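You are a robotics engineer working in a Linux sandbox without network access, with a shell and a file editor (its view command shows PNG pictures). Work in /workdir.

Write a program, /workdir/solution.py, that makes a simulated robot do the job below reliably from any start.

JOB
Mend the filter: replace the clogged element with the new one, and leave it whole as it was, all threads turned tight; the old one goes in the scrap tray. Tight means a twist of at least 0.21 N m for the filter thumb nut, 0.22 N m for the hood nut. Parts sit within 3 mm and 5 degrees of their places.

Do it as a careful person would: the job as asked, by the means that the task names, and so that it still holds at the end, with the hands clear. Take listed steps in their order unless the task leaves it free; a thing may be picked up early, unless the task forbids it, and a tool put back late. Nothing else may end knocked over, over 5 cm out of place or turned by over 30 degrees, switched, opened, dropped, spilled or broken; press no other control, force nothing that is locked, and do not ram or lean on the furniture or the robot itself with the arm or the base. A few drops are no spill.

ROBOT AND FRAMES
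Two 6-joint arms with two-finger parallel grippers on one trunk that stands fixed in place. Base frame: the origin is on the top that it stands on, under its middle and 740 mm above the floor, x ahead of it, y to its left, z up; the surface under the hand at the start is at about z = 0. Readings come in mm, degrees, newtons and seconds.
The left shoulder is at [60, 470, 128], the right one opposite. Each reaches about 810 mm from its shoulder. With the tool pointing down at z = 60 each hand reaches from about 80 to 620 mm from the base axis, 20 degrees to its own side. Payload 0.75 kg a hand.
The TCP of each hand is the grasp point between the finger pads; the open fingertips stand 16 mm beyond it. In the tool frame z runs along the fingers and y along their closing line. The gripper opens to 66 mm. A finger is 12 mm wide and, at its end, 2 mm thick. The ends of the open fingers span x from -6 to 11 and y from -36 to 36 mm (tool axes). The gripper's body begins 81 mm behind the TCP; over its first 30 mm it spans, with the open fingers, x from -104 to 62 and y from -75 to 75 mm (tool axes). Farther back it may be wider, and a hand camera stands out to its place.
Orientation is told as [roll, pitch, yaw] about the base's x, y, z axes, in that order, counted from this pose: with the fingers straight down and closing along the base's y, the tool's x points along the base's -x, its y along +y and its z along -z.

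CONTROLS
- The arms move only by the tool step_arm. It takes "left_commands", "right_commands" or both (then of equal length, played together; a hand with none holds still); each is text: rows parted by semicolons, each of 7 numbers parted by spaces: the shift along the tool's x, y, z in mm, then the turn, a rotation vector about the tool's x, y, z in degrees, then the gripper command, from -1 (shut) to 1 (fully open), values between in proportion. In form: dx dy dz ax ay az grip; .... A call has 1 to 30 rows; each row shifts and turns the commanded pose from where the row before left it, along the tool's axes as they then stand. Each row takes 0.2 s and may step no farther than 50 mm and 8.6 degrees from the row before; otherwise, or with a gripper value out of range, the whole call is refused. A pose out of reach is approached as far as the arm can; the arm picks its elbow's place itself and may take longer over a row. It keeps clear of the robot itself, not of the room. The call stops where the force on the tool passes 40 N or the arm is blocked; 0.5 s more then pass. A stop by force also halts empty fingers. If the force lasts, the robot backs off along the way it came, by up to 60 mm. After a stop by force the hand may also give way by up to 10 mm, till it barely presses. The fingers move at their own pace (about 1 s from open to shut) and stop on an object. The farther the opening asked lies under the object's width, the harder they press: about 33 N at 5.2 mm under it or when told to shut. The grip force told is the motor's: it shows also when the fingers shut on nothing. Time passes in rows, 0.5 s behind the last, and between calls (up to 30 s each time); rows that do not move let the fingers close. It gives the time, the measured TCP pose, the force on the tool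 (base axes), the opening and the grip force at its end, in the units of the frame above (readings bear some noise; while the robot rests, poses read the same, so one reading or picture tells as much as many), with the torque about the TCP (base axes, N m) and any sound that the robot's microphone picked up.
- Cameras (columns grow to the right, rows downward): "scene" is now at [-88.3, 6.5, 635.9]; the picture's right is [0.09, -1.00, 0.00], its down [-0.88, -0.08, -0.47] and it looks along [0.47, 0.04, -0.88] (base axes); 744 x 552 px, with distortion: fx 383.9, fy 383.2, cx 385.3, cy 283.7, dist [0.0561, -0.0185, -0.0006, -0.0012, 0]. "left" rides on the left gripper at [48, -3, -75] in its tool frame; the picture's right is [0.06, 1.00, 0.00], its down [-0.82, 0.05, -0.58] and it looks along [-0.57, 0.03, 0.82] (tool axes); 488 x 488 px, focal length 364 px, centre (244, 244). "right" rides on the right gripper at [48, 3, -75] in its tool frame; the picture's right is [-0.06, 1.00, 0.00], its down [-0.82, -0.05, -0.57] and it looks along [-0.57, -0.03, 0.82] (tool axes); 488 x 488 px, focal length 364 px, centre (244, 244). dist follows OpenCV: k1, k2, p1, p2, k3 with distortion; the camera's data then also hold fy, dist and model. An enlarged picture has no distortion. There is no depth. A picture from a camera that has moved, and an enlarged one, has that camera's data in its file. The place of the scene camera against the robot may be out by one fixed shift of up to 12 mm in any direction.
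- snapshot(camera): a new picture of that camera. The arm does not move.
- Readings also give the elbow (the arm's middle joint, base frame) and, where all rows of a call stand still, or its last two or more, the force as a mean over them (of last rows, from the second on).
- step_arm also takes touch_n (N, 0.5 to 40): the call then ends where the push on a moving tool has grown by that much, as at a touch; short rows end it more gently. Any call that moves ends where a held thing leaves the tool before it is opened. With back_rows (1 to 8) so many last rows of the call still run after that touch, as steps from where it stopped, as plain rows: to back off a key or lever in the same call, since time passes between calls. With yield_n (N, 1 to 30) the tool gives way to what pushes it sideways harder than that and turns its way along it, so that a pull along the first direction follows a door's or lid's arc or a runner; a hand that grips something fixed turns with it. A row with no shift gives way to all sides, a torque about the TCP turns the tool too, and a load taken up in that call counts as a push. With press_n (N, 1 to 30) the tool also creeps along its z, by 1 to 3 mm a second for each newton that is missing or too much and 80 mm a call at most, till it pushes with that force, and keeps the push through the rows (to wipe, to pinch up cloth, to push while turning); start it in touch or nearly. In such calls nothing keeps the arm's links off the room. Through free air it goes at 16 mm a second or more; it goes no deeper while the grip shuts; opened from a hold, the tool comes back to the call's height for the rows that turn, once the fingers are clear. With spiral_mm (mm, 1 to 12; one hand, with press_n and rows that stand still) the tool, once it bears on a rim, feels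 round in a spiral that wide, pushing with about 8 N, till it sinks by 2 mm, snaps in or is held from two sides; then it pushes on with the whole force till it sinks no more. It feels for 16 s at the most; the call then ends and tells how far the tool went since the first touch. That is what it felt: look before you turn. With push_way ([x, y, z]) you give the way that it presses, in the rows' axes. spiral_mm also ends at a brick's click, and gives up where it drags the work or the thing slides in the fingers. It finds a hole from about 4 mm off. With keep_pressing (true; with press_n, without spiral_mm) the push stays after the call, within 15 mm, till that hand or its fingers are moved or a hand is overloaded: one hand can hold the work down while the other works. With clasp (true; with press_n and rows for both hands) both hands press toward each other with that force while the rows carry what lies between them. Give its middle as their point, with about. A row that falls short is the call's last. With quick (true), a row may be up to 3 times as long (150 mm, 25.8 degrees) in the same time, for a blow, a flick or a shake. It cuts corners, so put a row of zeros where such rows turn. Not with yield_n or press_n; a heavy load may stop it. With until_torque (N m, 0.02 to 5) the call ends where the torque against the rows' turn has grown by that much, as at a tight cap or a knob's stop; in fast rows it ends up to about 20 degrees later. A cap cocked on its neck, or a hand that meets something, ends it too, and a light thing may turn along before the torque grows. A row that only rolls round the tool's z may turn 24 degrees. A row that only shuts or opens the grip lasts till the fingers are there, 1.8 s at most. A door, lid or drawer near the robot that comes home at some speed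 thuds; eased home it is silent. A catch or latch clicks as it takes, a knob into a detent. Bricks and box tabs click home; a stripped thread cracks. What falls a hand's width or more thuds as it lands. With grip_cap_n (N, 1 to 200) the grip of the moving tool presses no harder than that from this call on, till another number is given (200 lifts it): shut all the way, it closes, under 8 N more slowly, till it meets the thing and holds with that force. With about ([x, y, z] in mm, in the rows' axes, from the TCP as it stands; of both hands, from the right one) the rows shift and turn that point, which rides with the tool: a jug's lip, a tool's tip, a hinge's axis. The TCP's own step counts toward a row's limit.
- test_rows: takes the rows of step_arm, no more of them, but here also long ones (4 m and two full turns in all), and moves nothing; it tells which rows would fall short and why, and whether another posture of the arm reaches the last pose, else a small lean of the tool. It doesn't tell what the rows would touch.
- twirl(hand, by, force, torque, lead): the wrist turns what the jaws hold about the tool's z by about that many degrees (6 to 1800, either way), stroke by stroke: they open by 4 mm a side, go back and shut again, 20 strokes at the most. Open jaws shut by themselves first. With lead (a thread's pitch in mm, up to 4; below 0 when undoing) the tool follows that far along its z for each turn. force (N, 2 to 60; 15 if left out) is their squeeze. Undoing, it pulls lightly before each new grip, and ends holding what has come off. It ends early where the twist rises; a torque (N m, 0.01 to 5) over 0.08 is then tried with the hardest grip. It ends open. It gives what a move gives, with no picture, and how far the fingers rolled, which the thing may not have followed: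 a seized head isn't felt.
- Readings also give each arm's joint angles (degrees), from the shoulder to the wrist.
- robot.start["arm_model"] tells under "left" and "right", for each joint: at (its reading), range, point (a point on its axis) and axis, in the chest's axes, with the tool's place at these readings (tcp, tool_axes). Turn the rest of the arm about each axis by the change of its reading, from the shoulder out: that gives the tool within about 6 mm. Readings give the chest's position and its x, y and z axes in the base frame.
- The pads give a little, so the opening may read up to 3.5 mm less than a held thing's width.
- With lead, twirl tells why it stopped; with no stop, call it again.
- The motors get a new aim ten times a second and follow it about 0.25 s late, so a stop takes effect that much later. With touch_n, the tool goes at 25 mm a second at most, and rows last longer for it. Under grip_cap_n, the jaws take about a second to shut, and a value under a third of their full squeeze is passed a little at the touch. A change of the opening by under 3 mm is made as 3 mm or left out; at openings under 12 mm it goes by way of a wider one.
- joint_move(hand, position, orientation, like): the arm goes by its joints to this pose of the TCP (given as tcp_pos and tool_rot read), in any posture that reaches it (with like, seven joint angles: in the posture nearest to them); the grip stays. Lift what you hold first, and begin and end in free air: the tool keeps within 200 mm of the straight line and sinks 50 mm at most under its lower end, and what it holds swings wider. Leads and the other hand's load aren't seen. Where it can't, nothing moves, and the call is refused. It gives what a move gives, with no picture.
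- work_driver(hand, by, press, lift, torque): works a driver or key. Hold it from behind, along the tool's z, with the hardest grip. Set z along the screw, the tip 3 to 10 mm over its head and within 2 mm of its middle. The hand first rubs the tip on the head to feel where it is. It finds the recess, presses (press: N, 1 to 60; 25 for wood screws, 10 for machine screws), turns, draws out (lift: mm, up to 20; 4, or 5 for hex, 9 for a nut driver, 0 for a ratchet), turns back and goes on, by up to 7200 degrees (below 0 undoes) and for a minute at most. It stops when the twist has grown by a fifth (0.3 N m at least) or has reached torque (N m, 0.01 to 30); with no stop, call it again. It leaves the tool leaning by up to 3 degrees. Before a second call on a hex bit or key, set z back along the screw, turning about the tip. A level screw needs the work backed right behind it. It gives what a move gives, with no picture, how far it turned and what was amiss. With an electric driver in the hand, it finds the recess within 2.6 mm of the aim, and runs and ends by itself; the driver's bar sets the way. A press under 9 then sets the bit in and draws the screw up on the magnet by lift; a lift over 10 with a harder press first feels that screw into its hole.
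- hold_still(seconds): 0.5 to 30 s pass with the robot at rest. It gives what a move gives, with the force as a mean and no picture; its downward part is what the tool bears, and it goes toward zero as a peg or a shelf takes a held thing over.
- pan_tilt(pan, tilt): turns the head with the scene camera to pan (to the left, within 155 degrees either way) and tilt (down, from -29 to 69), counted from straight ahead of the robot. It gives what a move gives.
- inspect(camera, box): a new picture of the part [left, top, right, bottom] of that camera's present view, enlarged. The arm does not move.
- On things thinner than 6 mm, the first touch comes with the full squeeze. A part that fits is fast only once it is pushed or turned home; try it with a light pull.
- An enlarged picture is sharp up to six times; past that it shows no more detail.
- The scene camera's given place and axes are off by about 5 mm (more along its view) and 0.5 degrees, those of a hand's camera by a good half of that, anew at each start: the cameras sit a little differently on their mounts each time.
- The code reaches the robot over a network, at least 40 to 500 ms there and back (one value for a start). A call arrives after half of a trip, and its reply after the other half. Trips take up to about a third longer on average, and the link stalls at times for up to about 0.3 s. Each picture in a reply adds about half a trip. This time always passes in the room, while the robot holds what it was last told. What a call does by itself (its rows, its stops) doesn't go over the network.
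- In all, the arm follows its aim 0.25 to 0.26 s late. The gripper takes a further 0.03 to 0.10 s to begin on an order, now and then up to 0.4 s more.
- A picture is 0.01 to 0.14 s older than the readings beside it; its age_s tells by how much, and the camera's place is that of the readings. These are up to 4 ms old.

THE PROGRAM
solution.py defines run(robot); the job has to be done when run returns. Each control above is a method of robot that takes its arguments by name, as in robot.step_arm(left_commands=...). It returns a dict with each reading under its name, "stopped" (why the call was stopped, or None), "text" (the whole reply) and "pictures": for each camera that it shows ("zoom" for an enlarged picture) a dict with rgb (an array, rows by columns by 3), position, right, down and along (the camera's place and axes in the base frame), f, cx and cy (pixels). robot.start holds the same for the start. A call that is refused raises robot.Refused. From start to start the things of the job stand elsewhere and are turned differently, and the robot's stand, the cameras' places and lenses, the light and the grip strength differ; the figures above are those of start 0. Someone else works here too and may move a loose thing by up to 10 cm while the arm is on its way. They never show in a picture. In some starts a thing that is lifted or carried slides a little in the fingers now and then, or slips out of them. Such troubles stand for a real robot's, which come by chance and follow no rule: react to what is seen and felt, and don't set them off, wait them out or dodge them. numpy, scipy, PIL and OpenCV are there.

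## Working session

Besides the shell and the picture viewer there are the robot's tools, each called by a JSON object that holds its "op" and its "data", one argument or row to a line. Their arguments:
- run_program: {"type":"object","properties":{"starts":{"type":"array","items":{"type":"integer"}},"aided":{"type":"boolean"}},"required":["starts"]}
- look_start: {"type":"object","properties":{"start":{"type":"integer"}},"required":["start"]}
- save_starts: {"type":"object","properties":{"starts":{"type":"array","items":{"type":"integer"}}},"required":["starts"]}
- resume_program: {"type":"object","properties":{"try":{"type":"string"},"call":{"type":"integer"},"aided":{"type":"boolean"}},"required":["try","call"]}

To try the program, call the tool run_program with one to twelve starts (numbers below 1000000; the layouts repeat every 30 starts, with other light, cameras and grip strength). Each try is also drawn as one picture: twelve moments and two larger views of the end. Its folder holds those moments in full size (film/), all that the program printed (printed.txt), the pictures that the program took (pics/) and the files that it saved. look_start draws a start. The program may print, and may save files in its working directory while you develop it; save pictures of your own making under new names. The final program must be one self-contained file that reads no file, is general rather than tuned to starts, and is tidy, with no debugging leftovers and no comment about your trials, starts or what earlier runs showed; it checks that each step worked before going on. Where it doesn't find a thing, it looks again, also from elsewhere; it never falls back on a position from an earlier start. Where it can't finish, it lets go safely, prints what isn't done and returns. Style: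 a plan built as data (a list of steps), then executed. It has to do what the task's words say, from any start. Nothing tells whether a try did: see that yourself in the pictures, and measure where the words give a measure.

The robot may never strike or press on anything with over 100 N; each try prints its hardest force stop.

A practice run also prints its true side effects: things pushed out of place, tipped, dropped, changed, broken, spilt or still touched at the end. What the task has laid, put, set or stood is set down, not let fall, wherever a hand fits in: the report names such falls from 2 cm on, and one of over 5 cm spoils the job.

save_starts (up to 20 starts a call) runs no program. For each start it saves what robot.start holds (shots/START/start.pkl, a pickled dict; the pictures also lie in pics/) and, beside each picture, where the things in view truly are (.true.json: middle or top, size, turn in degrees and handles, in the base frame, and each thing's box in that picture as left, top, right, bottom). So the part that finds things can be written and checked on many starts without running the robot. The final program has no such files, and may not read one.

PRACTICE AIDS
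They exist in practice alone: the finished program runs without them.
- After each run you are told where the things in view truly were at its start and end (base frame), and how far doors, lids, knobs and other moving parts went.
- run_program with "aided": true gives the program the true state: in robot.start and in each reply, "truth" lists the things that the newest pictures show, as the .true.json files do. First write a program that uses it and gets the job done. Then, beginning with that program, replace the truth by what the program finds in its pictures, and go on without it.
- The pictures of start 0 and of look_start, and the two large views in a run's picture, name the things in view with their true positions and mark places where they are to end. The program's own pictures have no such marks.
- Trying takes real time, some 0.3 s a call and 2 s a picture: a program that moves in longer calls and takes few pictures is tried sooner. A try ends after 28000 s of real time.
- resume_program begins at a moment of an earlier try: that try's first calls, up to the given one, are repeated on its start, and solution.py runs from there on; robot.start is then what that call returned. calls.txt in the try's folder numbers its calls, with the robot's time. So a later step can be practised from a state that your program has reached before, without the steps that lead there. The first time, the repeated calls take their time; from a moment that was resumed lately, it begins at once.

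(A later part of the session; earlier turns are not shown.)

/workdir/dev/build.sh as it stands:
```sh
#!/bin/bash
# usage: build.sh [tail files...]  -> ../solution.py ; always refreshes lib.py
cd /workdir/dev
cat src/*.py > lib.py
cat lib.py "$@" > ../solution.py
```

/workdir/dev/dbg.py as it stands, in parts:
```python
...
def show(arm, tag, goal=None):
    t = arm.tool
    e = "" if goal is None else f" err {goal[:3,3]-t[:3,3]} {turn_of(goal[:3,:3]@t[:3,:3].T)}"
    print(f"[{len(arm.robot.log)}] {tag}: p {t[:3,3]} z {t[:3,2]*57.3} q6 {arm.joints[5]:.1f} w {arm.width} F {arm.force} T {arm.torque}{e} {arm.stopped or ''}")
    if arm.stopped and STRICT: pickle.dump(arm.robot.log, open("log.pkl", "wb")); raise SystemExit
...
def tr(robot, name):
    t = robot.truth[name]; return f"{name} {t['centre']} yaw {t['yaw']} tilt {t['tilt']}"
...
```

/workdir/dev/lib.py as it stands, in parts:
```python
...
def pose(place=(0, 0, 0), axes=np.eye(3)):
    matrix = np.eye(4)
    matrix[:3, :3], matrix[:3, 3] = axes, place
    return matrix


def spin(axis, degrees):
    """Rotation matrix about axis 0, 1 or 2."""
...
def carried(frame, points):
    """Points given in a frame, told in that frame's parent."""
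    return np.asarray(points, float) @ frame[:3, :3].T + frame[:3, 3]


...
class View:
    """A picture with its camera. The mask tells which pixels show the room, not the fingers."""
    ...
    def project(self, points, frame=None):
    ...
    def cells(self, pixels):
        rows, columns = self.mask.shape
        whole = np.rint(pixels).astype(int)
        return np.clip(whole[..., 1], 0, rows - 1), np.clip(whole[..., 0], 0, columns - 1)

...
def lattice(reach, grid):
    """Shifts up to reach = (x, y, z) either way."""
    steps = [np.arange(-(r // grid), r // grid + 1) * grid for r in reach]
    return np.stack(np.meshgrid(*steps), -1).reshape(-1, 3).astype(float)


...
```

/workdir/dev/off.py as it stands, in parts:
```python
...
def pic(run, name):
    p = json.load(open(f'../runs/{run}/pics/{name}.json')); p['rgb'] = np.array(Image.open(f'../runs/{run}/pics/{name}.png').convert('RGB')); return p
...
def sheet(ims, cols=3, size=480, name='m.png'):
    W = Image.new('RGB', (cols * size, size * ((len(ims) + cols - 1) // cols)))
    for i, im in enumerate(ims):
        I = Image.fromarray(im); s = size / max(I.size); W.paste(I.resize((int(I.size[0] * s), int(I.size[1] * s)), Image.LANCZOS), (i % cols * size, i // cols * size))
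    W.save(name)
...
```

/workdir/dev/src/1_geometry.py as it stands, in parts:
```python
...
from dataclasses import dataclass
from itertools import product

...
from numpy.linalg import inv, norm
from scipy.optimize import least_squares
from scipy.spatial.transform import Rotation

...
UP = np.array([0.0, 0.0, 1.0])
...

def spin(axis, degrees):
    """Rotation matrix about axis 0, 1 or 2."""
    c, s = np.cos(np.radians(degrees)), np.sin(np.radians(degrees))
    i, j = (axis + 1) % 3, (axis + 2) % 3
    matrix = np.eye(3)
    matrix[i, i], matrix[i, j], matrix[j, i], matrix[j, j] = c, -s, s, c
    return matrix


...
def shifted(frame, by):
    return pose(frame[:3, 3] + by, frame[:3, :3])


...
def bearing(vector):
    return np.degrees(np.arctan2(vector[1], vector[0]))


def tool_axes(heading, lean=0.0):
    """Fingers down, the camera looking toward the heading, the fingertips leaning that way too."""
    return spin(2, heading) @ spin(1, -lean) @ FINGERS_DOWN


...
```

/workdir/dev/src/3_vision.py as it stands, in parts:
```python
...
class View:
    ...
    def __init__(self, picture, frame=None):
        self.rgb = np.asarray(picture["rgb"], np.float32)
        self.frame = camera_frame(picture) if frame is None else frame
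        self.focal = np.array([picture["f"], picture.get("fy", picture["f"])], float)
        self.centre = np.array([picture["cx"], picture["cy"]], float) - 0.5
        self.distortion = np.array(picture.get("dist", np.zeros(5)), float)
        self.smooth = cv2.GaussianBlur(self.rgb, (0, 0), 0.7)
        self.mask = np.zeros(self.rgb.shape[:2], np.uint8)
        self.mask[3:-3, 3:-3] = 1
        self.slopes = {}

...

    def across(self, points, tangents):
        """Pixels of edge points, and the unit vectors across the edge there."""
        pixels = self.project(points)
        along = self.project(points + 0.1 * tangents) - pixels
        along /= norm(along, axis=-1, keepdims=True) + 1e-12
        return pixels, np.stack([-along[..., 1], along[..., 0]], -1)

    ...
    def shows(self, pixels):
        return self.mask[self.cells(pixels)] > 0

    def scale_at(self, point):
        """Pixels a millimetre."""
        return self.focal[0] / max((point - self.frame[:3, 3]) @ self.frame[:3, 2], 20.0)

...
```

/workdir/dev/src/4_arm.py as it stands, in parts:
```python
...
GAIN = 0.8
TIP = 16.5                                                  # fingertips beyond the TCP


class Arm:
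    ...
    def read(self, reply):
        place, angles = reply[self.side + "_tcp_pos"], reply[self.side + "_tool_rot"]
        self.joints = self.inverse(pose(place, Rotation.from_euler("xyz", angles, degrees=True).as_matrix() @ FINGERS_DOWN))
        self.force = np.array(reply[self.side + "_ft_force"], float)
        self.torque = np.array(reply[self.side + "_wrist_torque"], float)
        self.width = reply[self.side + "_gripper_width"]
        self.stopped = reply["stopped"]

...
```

View /workdir/dev/m.png

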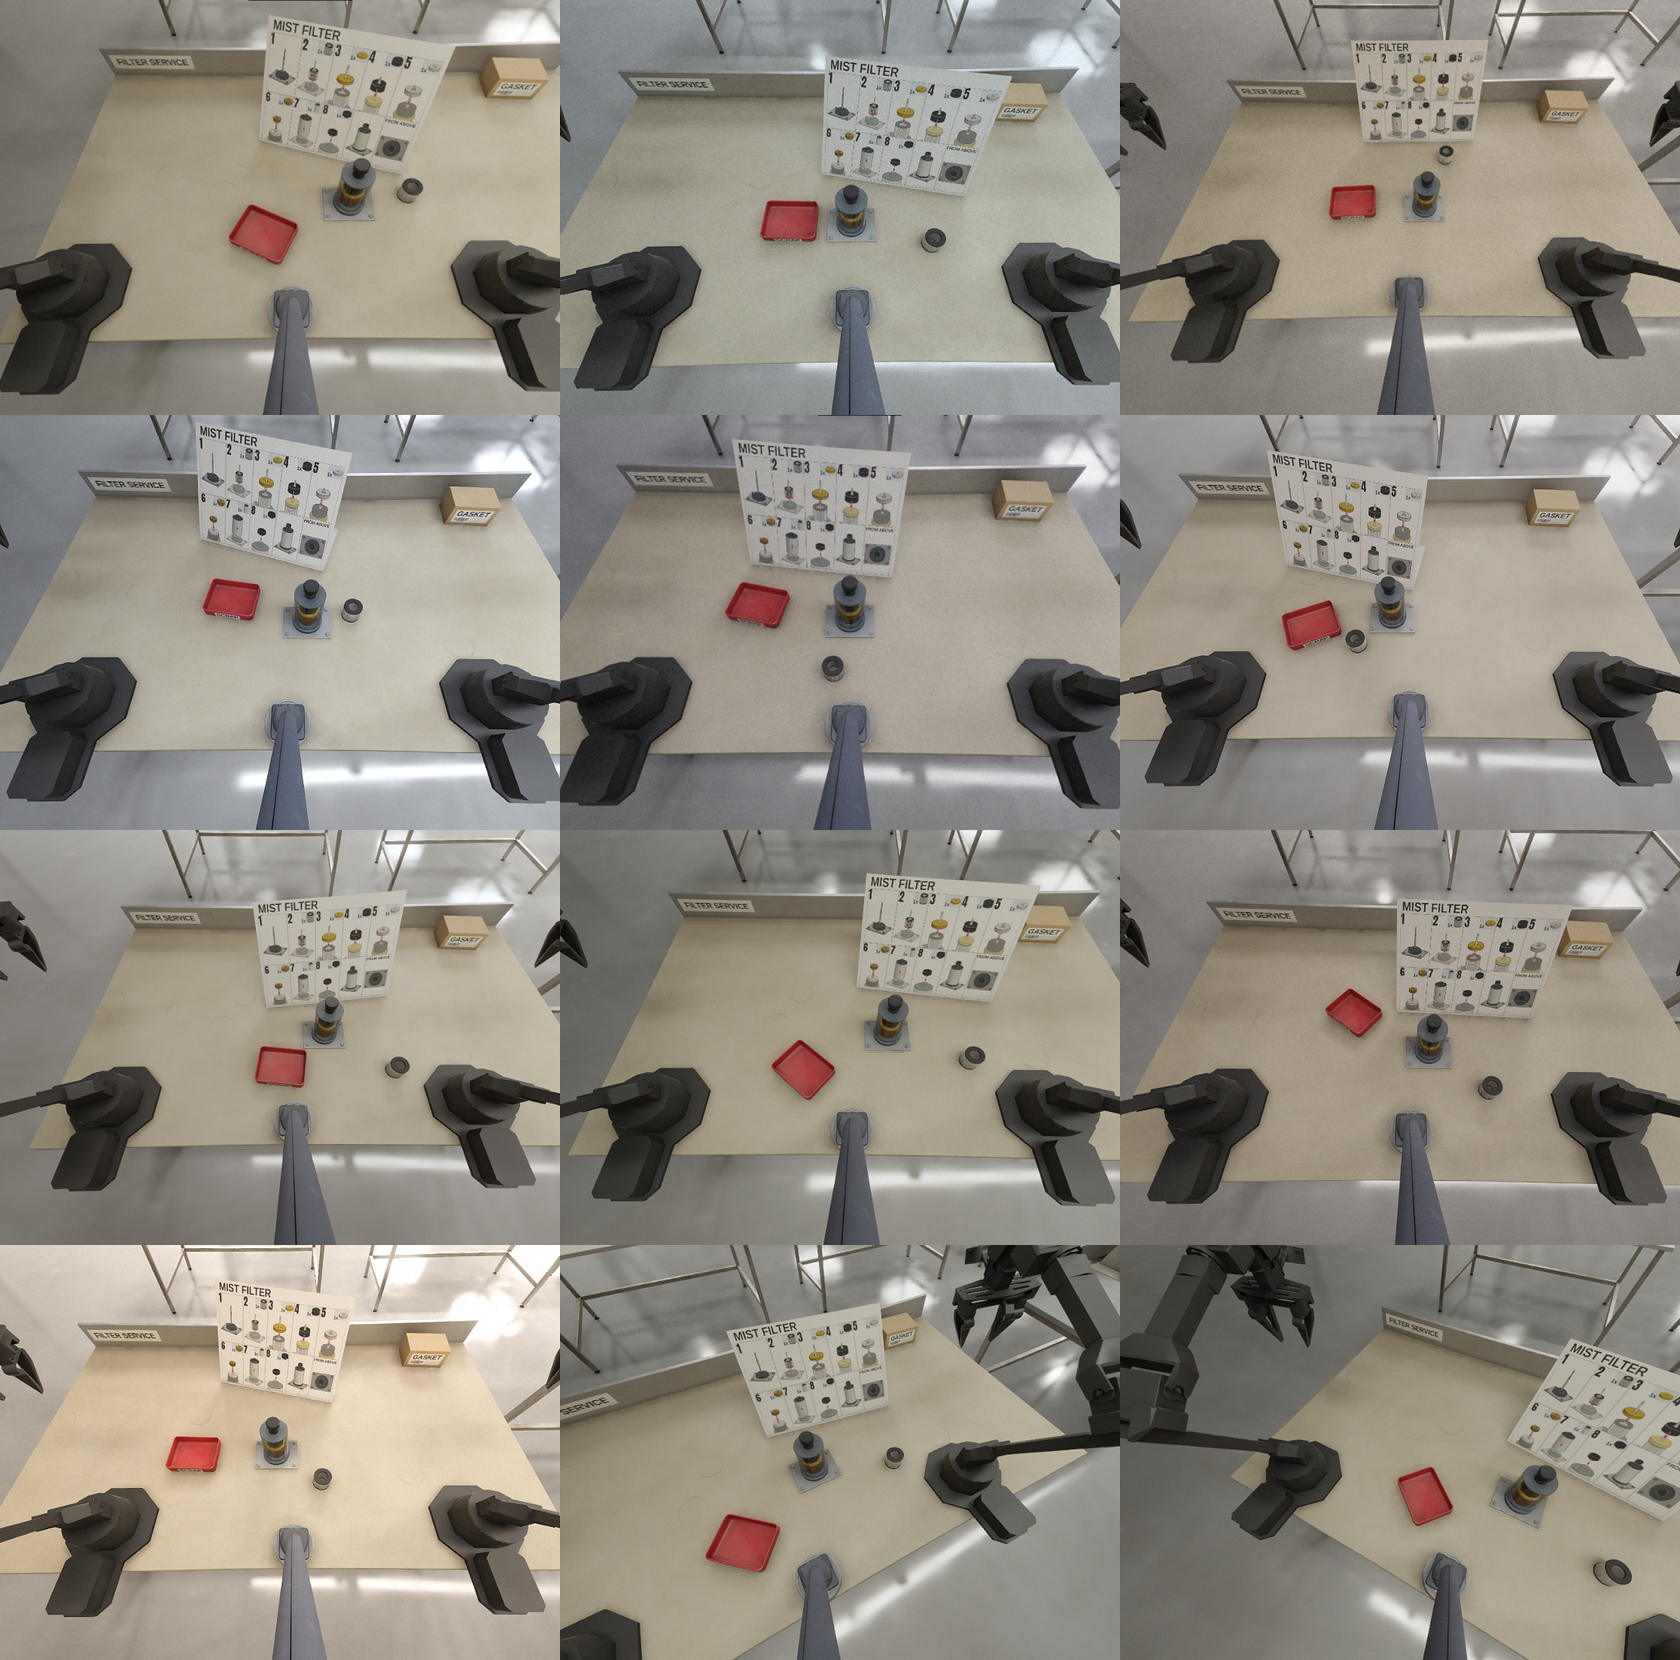

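```bash
cd /workdir/dev && cat > s1.py <<'E'
from off import *
S=[31,33,38,40,42,43,51,53,56,59]; ims=[]
for s in S:
    v=View(pic(f'024_start{s}','008_scene'))
    pts=lattice((160,330,0),10)+[230,0,0]
    L=np.log(cv2.GaussianBlur(v.rgb,(0,0),1.2)+10); tab=np.median(L[v.cells(v.project(pts))],0); D=L-tab
    blue=D[...,2]-D[...,:2].mean(2); red=D[...,0]-D[...,1]; br=D.mean(2)
    c=v.cells(v.project(pts)); ok=np.abs(br[c])<.2
    print(s,np.exp(tab).round(),'table sd',blue[c][ok].std().round(3),np.percentile(blue[c][ok],[2,50,90]),np.percentile(br[c],[15,50,98]))
    ims.append(np.clip(np.dstack([128+red*600,128+br*200,128+blue*600]),0,255).astype(np.uint8))
W=Image.new('RGB',(3*500,4*370))
for i,im in enumerate(ims): W.paste(Image.fromarray(im).resize((500,370)),(i%3*500,i//3*370))
W.save('m.png')
E
python3 s1.py
```

```text
31 [177. 167. 144.] table sd 0.021 [-0.03  0.    0.02] [-0.32 -0.    0.11]
33 [175. 173. 159.] table sd 0.027 [-0.03  0.    0.05] [-0.42 -0.    0.1 ]
38 [185. 172. 151.] table sd 0.024 [-0.04  0.    0.01] [-0.29  0.    0.05]
40 [192. 187. 175.] table sd 0.022 [-0.03  0.    0.01] [-0.4  -0.    0.09]
42 [173. 165. 154.] table sd 0.022 [-0.03  0.01  0.02] [-0.44 -0.    0.1 ]Traceback (most recent call last):
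  File "/workdir/dev/s1.py", line 4, in <module>
    v=View(pic(f'024_start{s}','008_scene'))
           ~~~^^^^^^^^^^^^^^^^^^^^^^^^^^^^^
  File "/workdir/dev/off.py", line 13, in pic
    p = json.load(open(f'../runs/{run}/pics/{name}.json')); p['rgb'] = np.array(Image.open(f'../runs/{run}/pics/{name}.png').convert('RGB')); return p
                  ~~~~^^^^^^^^^^^^^^^^^^^^^^^^^^^^^^^^^^^
FileNotFoundError: [Errno 2] No such file or directory: '../runs/024_start43/pics/008_scene.json'
```

View /workdir/dev/m.png

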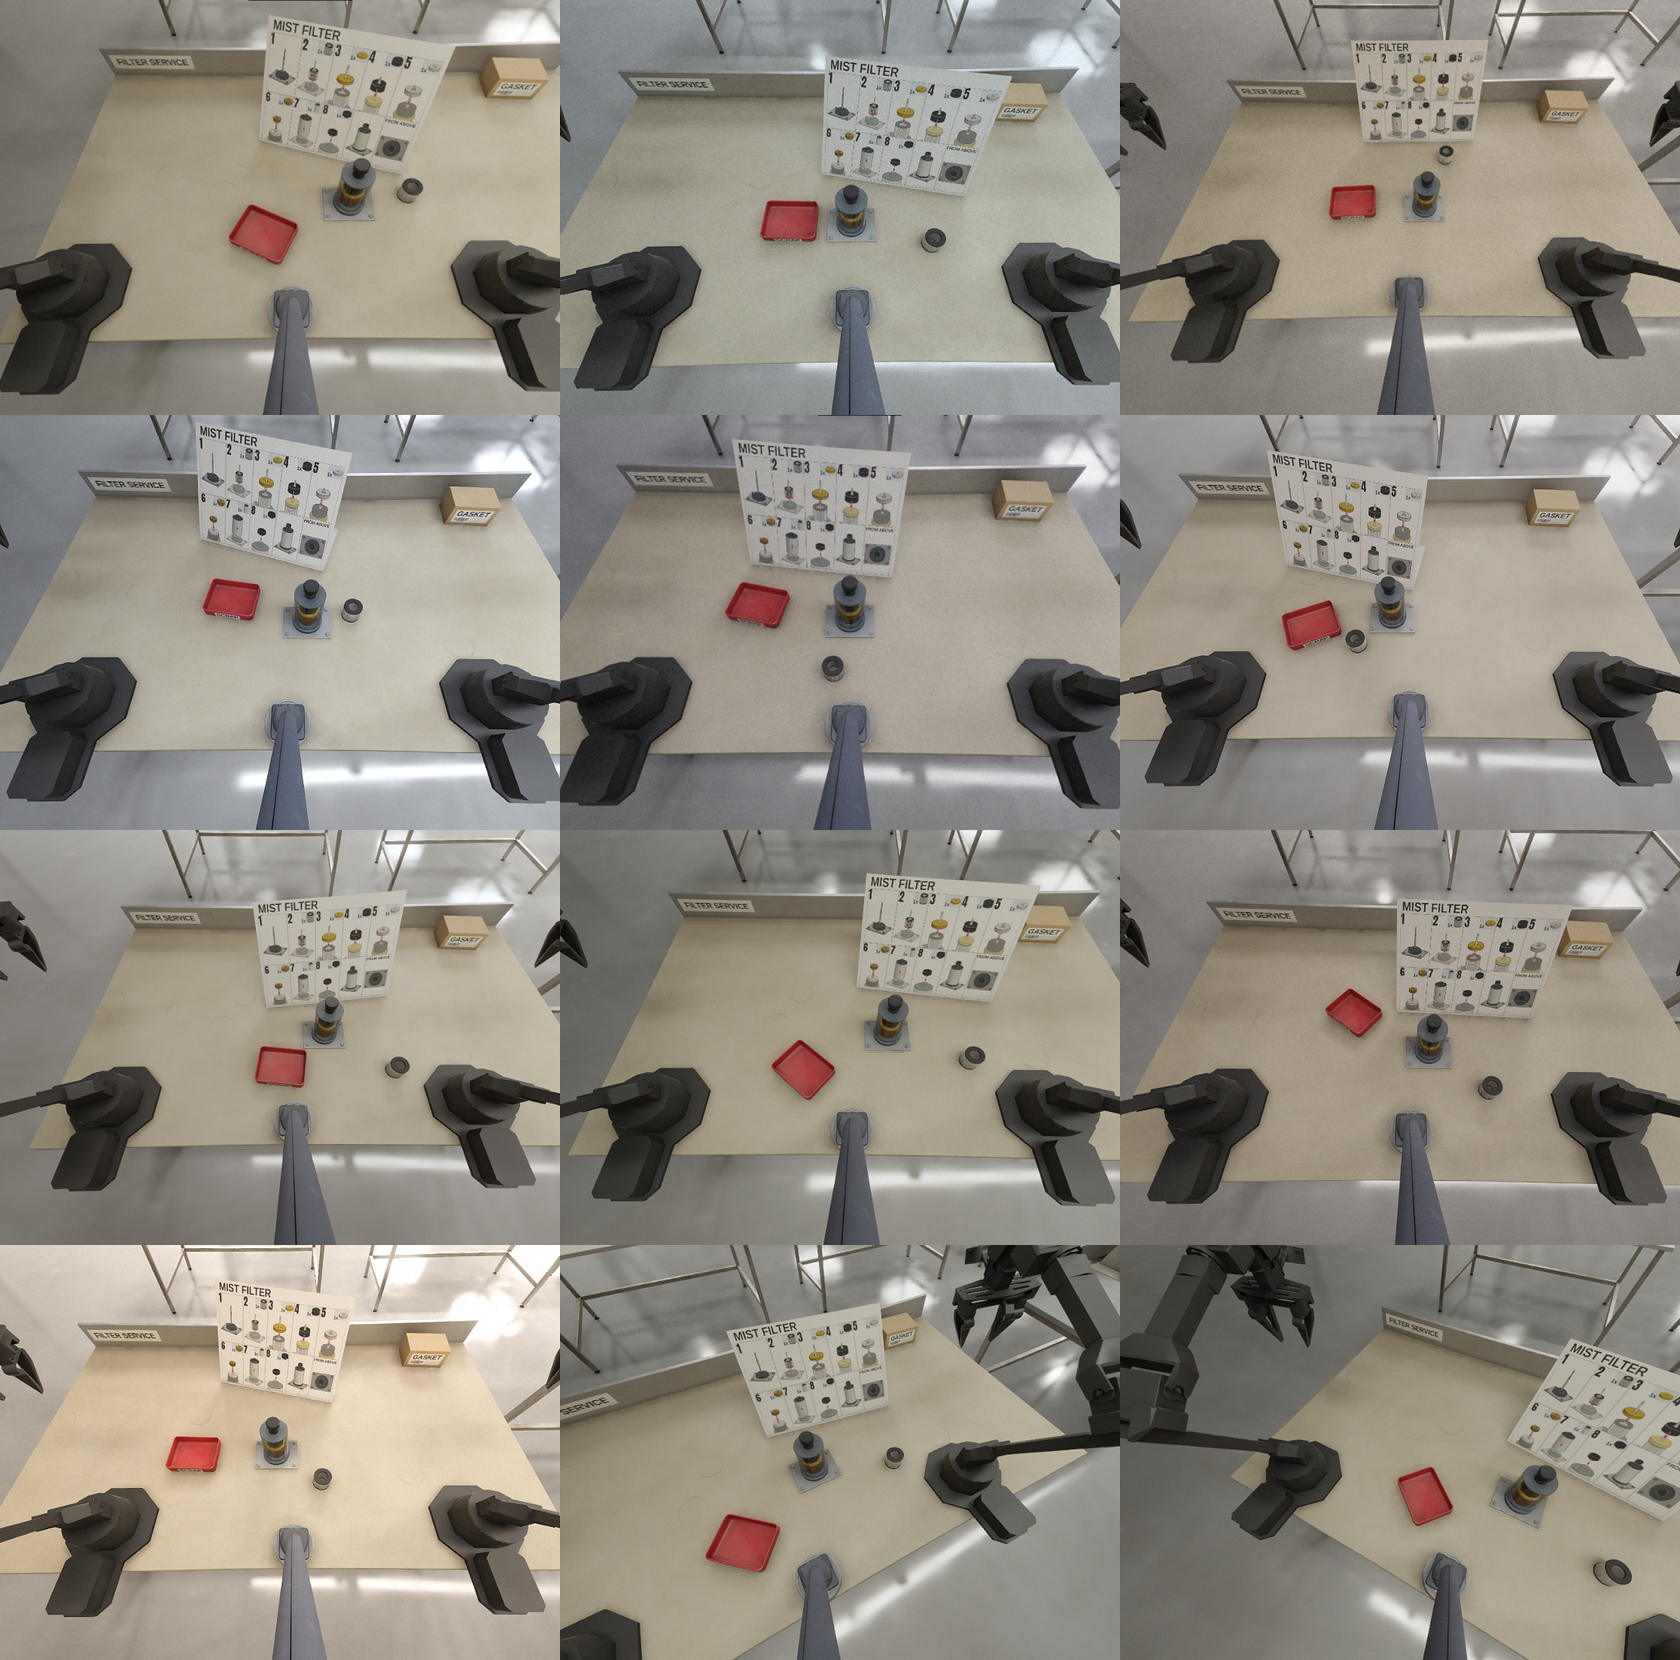

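```bash
cd /workdir/dev && cat >> off.py <<'E'
def scene(s, k=1, run='024'):
    return View(pic(f'{run}_start{s}', sorted(glob.glob(f'../runs/{run}_start{s}/pics/*scene.png'))[k].split('/')[-1][:-4]))
E
sed -i "s/v=View(pic(f'024_start{s}','008_scene'))/v=scene(s)/; s/500/400/g; s/370/296/g" s1.py && python3 s1.py | tail -5
```

```text
43 [189. 180. 166.] table sd 0.023 [-0.05 -0.    0.01] [-0.35 -0.    0.04]
51 [181. 171. 150.] table sd 0.021 [-0.03  0.    0.02] [-0.32 -0.    0.08]
53 [176. 166. 143.] table sd 0.02 [-0.02  0.01  0.02] [-0.33 -0.    0.07]
56 [170. 158. 138.] table sd 0.027 [-0.03  0.    0.02] [-0.36 -0.    0.07]
59 [232. 212. 181.] table sd 0.025 [-0.04  0.    0.03] [-0.31 -0.    0.07]
```

View /workdir/dev/m.png

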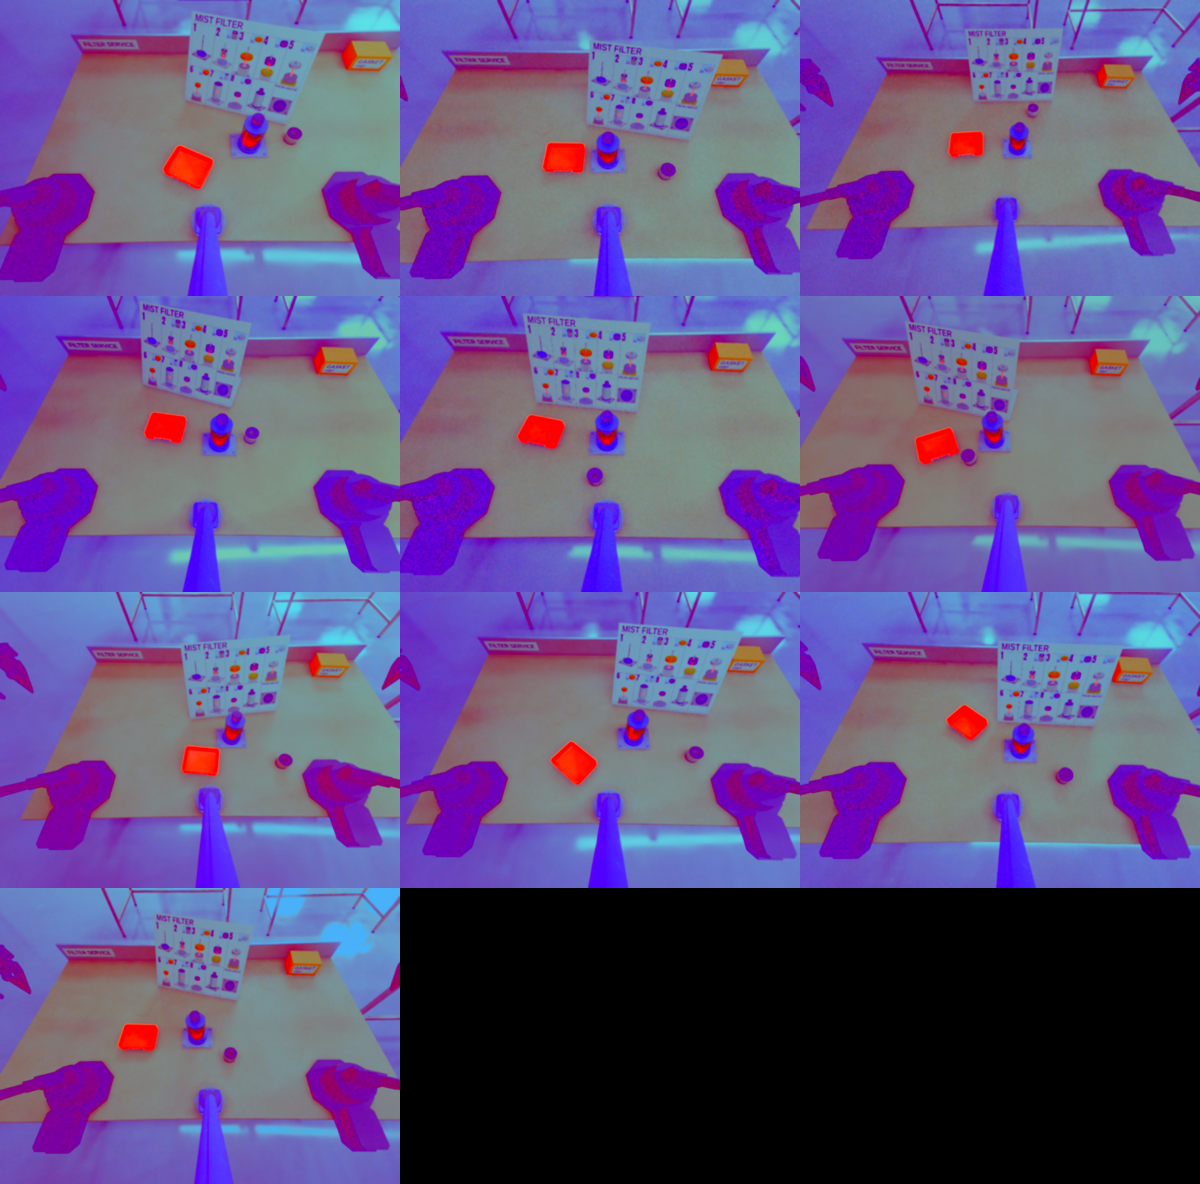

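```bash
cd /workdir/dev && cat > s2.py <<'E'
from off import *
ims=[]
for s in (33,43,56):
    v=scene(s); T=pickle.load(open(f'../runs/024_start{s}/truth.pkl','rb')); t=T['filter leaflet']
    fr=pose((*t['centre'][:2],0),spin(2,t['yaw']+90))
    im=v.rgb.astype(np.uint8).copy(); im=cv2.resize(im,None,fx=3,fy=3,interpolation=cv2.INTER_CUBIC)
    for top,col in ((0,(0,255,0)),(96,(255,0,0))):
        px=v.project(carried(fr,[(-96,-210,0),(-96,210,0),(top,210,265),(top,-210,265)]))
        cv2.polylines(im,[np.rint((px+.5)*3).astype(np.int32)],True,col,1)
    px=v.project(carried(fr,[(96,-210,0),(96,210,0)])); [cv2.circle(im,tuple(np.rint((p+.5)*3).astype(int)),4,(0,0,255),-1) for p in px]
    c=v.project(carried(fr,[0,0,130]))*3; ims.append(np.array(Image.fromarray(im).crop((int(c[0]-480),int(c[1]-400),int(c[0]+480),int(c[1]+400)))))
sheet(ims,3,520)
E
python3 s2.py
```

```text
(no output)
```

View /workdir/dev/m.png

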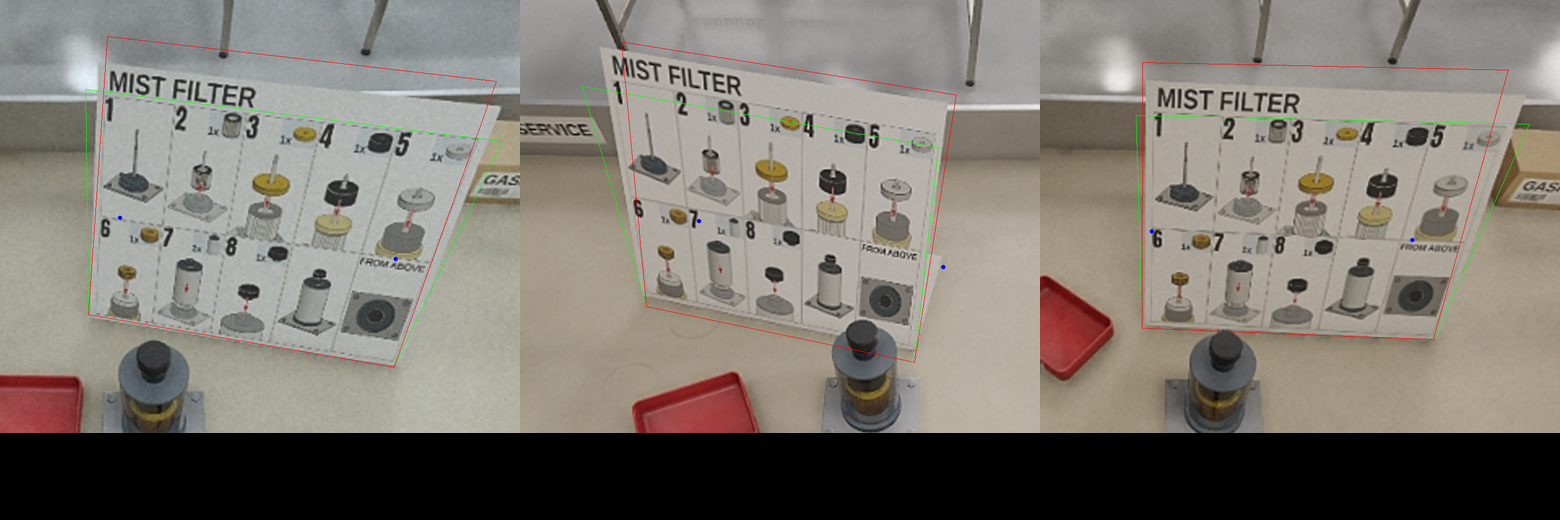

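```bash
cd /workdir/dev && ls ../runs/023_start0/film | head -20; python3 - <<'E'
from PIL import Image; import glob
fs=sorted(glob.glob('../runs/023_start0/film/*'))
a=Image.open(fs[7]); print(a.size)
W=Image.new('RGB',(1500,560))
W.paste(a.resize((750,int(750*a.size[1]/a.size[0]))),(0,0)); b=Image.open(fs[2]); W.paste(b.resize((750,int(750*b.size[1]/b.size[0]))),(750,0)); W.save('m.png')
E
```

```text
00_1274s.png
01_1345s.png
02_1345s.png
03_1417s.png
04_1417s.png
05_1492s.png
06_1492s.png
07_1573s.png
08_1573s.png
09_1657s.png
10_1657s.png
11_1716s.png
(640, 400)
```

View /workdir/dev/m.png

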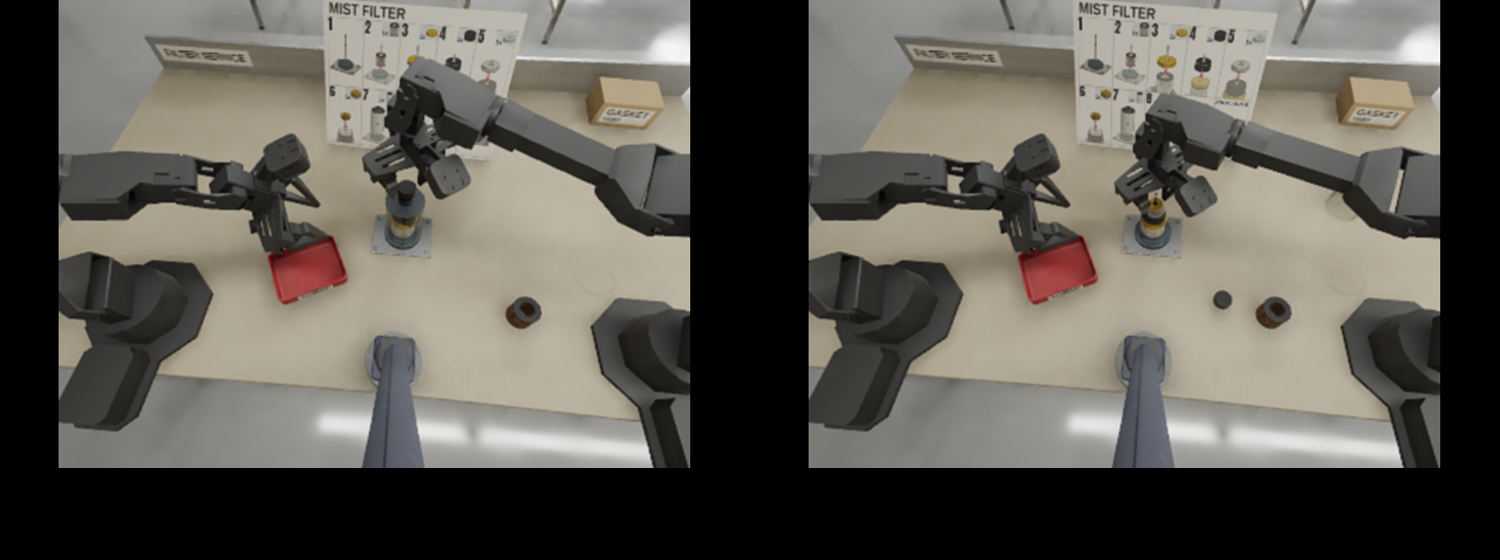

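```bash
cd /workdir/dev && cat > src/2_parts.py <<'E'
# ---------------------------------------------------------------- the things of the job

@dataclass(frozen=True)
class Shape:
    """A thing as a pile of round tiers (radius, from z, to z) and a convex block."""
    name: str
    tiers: tuple = ()
    block: tuple = ()           # the block's corners
    rings: tuple = ()           # further round edges that it shows: (radius, z)
    lines: tuple = ()           # straight edges that it shows: (from, to)
    clear: tuple = ()           # tiers of clear plastic

    @cached_property
    def hull(self):
        """Points on its outside."""
        rim = np.array([spin(2, angle)[:, 0] for angle in range(0, 360, 30)])
        rims = [rim * radius + z * UP for radius, *ends in self.tiers + self.clear for z in ends]
        return np.vstack(rims + [np.reshape(self.block, (-1, 3))])

    @cached_property
    def faces(self):
        return ConvexHull(self.block).equations

    @property
    def height(self):
        return self.hull[:, 2].max()

    @property
    def radius(self):
        return norm(self.hull[:, :2], axis=1).max()

    def gaps(self, points):
        """How far points, given in its own frame, lie outside it."""
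        out, z = norm(points[:, :2], axis=1), points[:, 2]
        gaps = [(points @ self.faces[:, :3].T + self.faces[:, 3]).max(1)] if self.block else []
        for radius, foot, top in self.tiers + self.clear:
            beyond = np.stack([out - radius, np.maximum(foot - z, z - top)])
            gaps.append(norm(np.maximum(beyond, 0), axis=0) + np.minimum(beyond.max(0), 0))
        return np.min(gaps, 0)


@dataclass(frozen=True)
class Part(Shape):
    """A part of the filter, and how it is handled."""
    seat: float = 0.0           # height of its underside in the whole filter
    width: float = 0.0          # where the fingers take it
    tips: float = 0.0           # height of the fingertips then, over its underside
    leans: tuple = (0,)         # of the hand that puts it on or takes it off
    weight: float = 0.3
    pitch: float = 0.0          # a nut's thread
    tight: float = 0.0          # and the twist that it needs, in N m

    def grip(self, lean):
        """The tool's pose in the part's frame."""
        axes = tool_axes(0, lean)
        return pose(self.tips * UP - axes @ [0.7 if self.pitch else 2, 0, TIP], axes)


def rectangle(x, y, z):
    return ((x, y, z), (-x, y, z), (-x, -y, z), (x, -y, z))


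def outline(corners):
    return tuple(zip(corners, corners[1:] + corners[:1]))


TIP = 16.5                      # the fingertips' reach beyond the TCP
ROD_TOP = 157.0
SPIGOT_TOP = 35.0               # the boss on the base that centres the element
TRAY_FLOOR = 4.0

BASE = Shape("filter base", ((40, 6, 20), (32.1, 20, 28), (11.7, 28, 34.7), (4, 34.7, 116.6), (2.9, 116.6, 156)),
             block=rectangle(50, 65, 0) + rectangle(50, 65, 10), lines=outline(rectangle(49.8, 65, 6)))
TRAY = Shape("scrap tray", block=rectangle(70, 55, 0) + rectangle(70, 55, 30))
LEAFLET = Shape("leaflet", block=tuple((x, y, z) for x, z in ((0, 0), (153, 265), (193, 0)) for y in (-210, 210)))
POLE = Shape("camera pole", ((48, 0, 10), (32, 10, 450)))
PLINTH = Shape("foot of an arm", ((105, 0, 25), (75, 25, 150)))

ELEMENT = dict(tiers=((25, 0.4, 3), (24.4, 3, 41.4), (25, 41.4, 44.5)), rings=((12.65, 44.2),),
               seat=28, width=50, tips=34, leans=(28, 35, 42))
OLD_ELEMENT = Part("clogged element", **ELEMENT)
NEW_ELEMENT = Part("new element", **ELEMENT)
BAFFLE = Part("baffle disc", ((27, 0.4, 8.5),), rings=((4.6, 8.3),), seat=73, width=54, tips=2.5)
CHARCOAL = Part("charcoal cartridge", ((23, 0.4, 19.6),), rings=((4.6, 19.3),), seat=82, width=46, tips=6)
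CLAMP = Part("clamp disc", ((20, 0.4, 8.6),), rings=((4.7, 8.4),), seat=102, width=40, tips=2.5)
THUMB_NUT = Part("filter thumb nut", ((8, 0, 3.3), (13.8, 3.3, 13.6)), rings=((5.2, 13.6),),
                 seat=111, width=28, tips=4, pitch=1.25, tight=0.21)
HOOD = Part("filter hood", ((37.5, 110.5, 115), (13.9, 115, 130)), rings=((4.3, 130),), clear=((37.5, 0, 110.5),),
            seat=20, width=28, tips=118.5, leans=(20, 28), weight=1.0)
HOOD_NUT = Part("hood nut", ((9, 0, 7), (17.6, 7, 18.2), (16, 18.2, 20)), seat=150, width=36, tips=6, pitch=1.0, tight=0.22)
AS_FOUND = (OLD_ELEMENT, BAFFLE, CHARCOAL, CLAMP, THUMB_NUT, HOOD, HOOD_NUT)


E
python3 - <<'E'
s=open('src/1_geometry.py').read()
s=s.replace("from itertools import product","from functools import cached_property\nfrom itertools import product").replace("from scipy.optimize import least_squares\n","from scipy.spatial import ConvexHull\n")
s=s.replace('''def spin(axis''','''def standing(place, heading=0.0):
    return pose(place, spin(2, heading))


def spin(axis''')
open('src/1_geometry.py','w').write(s)
s=open('src/4_arm.py').read()
s=s.replace("TIP = 16.5                                                  # fingertips beyond the TCP\n","")
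open('src/4_arm.py','w').write(s)
s=open('src/3_vision.py').read()
s=s.replace('''        self.rgb = np.asarray(picture["rgb"], np.float32)
''','''        self.picture, self.rgb = picture, np.asarray(picture["rgb"], np.float32)
''')
s=s.replace('''    def across(self''','''    def ground(self, pixels, height=0.0):
        """The points at this height that the pixels show."""
        matrix = np.array([[self.focal[0], 0, self.centre[0]], [0, self.focal[1], self.centre[1]], [0, 0, 1]])
        flat = cv2.undistortPoints(np.reshape(pixels, (-1, 1, 2)).astype(float), matrix, self.distortion)[:, 0]
        rays = np.c_[flat, np.ones(len(flat))] @ self.frame[:3, :3].T
        return self.frame[:3, 3] + rays * (height - self.frame[2, 3]) / np.minimum(rays[:, 2:], -0.05)

    def across(self''')
open('src/3_vision.py','w').write(s)
E
cat > src/5_bench.py <<'E'
# ---------------------------------------------------------------- the bench

WORK_AREA = np.array([300.0, 0, 0]), (400, 620, 0)          # its middle and how far it reaches


class Overview:
    """A view's pixels sorted by colour into bare table, the red of the tray, and the rest."""

    def __init__(self, view):
        self.view = view
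        tone = np.log(cv2.GaussianBlur(view.rgb, (0, 0), 1.2) + 10)
        pixels = view.project(WORK_AREA[0] + lattice((250, 400, 0), 10))
        tone -= np.median(tone[view.cells(pixels[view.shows(pixels)])], 0)
        red, blue = tone[..., 0] - tone[..., 1], tone[..., 2] - tone[..., :2].mean(2)
        self.bare = (np.abs(red) < 0.07) & (np.abs(blue) < 0.05) & (tone.mean(2) > -0.6)
        self.red = (red > 0.5) & (red > -1.5 * blue) & (view.mask > 0)

    def shows_bare(self, points):
        return self.bare[self.view.cells(self.view.project(points))]

    def best_place(self, inside, outside, places, headings):
        """Where a thing stands, given points that lie on it and points beside it that show bare table."""
        solid, best = ~self.bare & ~self.red, (-1.0, None)
        for heading in headings:
            on, beside = (points @ spin(2, heading).T + places[:, None] for points in (inside, outside))
            scores = solid[self.view.cells(self.view.project(on))].mean(1) * self.shows_bare(beside).mean(1)
            best = max(best, (scores.max(), standing(places[scores.argmax()], heading)), key=lambda pair: pair[0])
        return best

    def filter(self):
        plate = lattice((40, 56, 0), 8) + 6 * UP
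        column = lattice((0, 25, 60), 12) + 85 * UP
        beside = [(x, y, 0) for x, y, _ in lattice((64, 80, 0), 16) if x == -64 or abs(y) == 80]
        return self.best_place(np.vstack([plate, column]), np.array(beside), WORK_AREA[0] + lattice((250, 400, 0), 6), [0])

    def leaflet(self):
        def rim(inset):
            slant = np.array([0.5, 0, 0.866])
            foot = [inset * slant + [0, y, 0] for y in range(-200, 201, 20)]
            return np.array(foot + [up * slant + [0, side * (210 - inset), 0] for up in range(20, 160, 20) for side in (-1, 1)])

        _, rough = self.best_place(rim(16), rim(-16), [500, 0, 0] + lattice((300, 500, 0), 16), range(-45, 46, 5))
        return self.best_place(rim(5), rim(-5), rough[:3, 3] + lattice((18, 18, 0), 3), bearing(rough[:, 0]) + np.arange(-5, 6))

    def tray(self):
        """The frame of what shows of the tray, and that patch's length and width."""
        count, labels, sizes, _ = cv2.connectedComponentsWithStats(self.red.astype(np.uint8))
        if count < 2:
            return None, (0, 0)
        pixels = np.argwhere(labels == 1 + sizes[1:, cv2.CC_STAT_AREA].argmax())[:, ::-1]
        middle, sides, heading = cv2.minAreaRect(self.view.ground(pixels, 25)[:, :2].astype(np.float32))
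        return standing((*middle, 0), heading + 90 * (sides[0] < sides[1])), sorted(sides)[::-1]

    def strays(self, known):
        """Places of small things on the table other than the known ones, each a (shape, frame)."""
        view = self.view
        solid = (~self.bare & ~self.red & (view.mask > 0)).astype(np.uint8)
        for shape, frame in known:
            corners = cv2.convexHull(np.rint(view.project(carried(frame, shape.hull))).astype(np.int32))
            cv2.fillConvexPoly(solid, corners, 0)
            cv2.polylines(solid, [corners], True, 0, 5)
        solid = cv2.morphologyEx(solid, cv2.MORPH_OPEN, np.ones((5, 5), np.uint8))
        _, _, sizes, middles = cv2.connectedComponentsWithStats(solid)
        places = view.ground(middles, 10) * [1, 1, 0]
        return [place for place, area in zip(places[1:], sizes[1:, cv2.CC_STAT_AREA])
                if 10 < np.sqrt(area) / view.scale_at(place) < 140 and np.all(np.abs(place - WORK_AREA[0]) <= WORK_AREA[1])]


E
./build.sh; cat > s3.py <<'E'
from off import *
import time
ims=[]
for s in [31,33,38,40,42,43,51,53,56,59]:
    v=scene(s); T=pickle.load(open(f'../runs/024_start{s}/truth.pkl','rb')); t0=time.time(); O=Overview(v)
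    sf,F=O.filter(); sl,Lf=O.leaflet(); tr,sz=O.tray()
    known=[(BASE,F),(HOOD,shifted(F,20*UP)),(HOOD_NUT,shifted(F,150*UP)),(TRAY,tr),(LEAFLET,Lf),(POLE,pose()),(PLINTH,pose((60,470,0))),(PLINTH,pose((60,-470,0)))]
    st=O.strays(known); t=T.get('filter leaflet')
    le=(Lf[:2,3]-(np.array(t['centre'][:2])-96*spin(2,t['yaw']+90)[:2,0]),round(bearing(Lf[:,0])-t['yaw']-90)) if t else None
    print(s,round(sf,2),F[:2,3]-T['hood nut']['centre'][:2],'L',round(sl,2),le,'T',(tr[:2,3]-T['scrap tray']['centre'][:2]).round(),np.round(sz),round((bearing(tr[:,0])-T['scrap tray']['yaw']+90)%180-90),'N',T['new element']['centre'][:2],np.round(st)[:,:2].astype(int).tolist(),round(time.time()-t0,1))
E
python3 s3.py; python3 -c "
from PIL import Image; print(Image.open('/workdir/runs/024_start31/pics/009_zoom.png').size)"; cat ../runs/024_start31/pics/009_zoom.json;  cat ../runs/024_start31/pics/008_scene.json
```

```text
(744, 552)
{"position": [-88.2, 0.1, 635.7], "right": [0.0014, -1.0, 0.0], "down": [-0.8822, -0.0013, -0.4709], "along": [0.4709, 0.0007, -0.8822], "f": 731.9, "cx": 397.1, "cy": 365.6, "age_s": 0.023}{"position": [-88.2, 0.1, 635.7], "right": [0.0014, -1.0, 0.0], "down": [-0.8822, -0.0013, -0.4709], "along": [0.4709, 0.0007, -0.8822], "f": 363.1, "cx": 385.3, "cy": 283.7, "fy": 362.5, "dist": [0.0561, -0.0185, -0.0006, -0.0012, 0], "model": "radial", "age_s": 0.035}Traceback (most recent call last):
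  File "/workdir/dev/s3.py", line 10, in <module>
    print(s,round(sf,2),F[:2,3]-T['hood nut']['centre'][:2],'L',round(sl,2),le,'T',(tr[:2,3]-T['scrap tray']['centre'][:2]).round(),np.round(sz),round((bearing(tr[:,0])-T['scrap tray']['yaw']+90)%180-90),'N',T['new element']['centre'][:2],np.round(st)[:,:2].astype(int).tolist(),round(time.time()-t0,1))
                                                                                             ~^^^^^^^^^^^^^^
KeyError: 'scrap tray'
```

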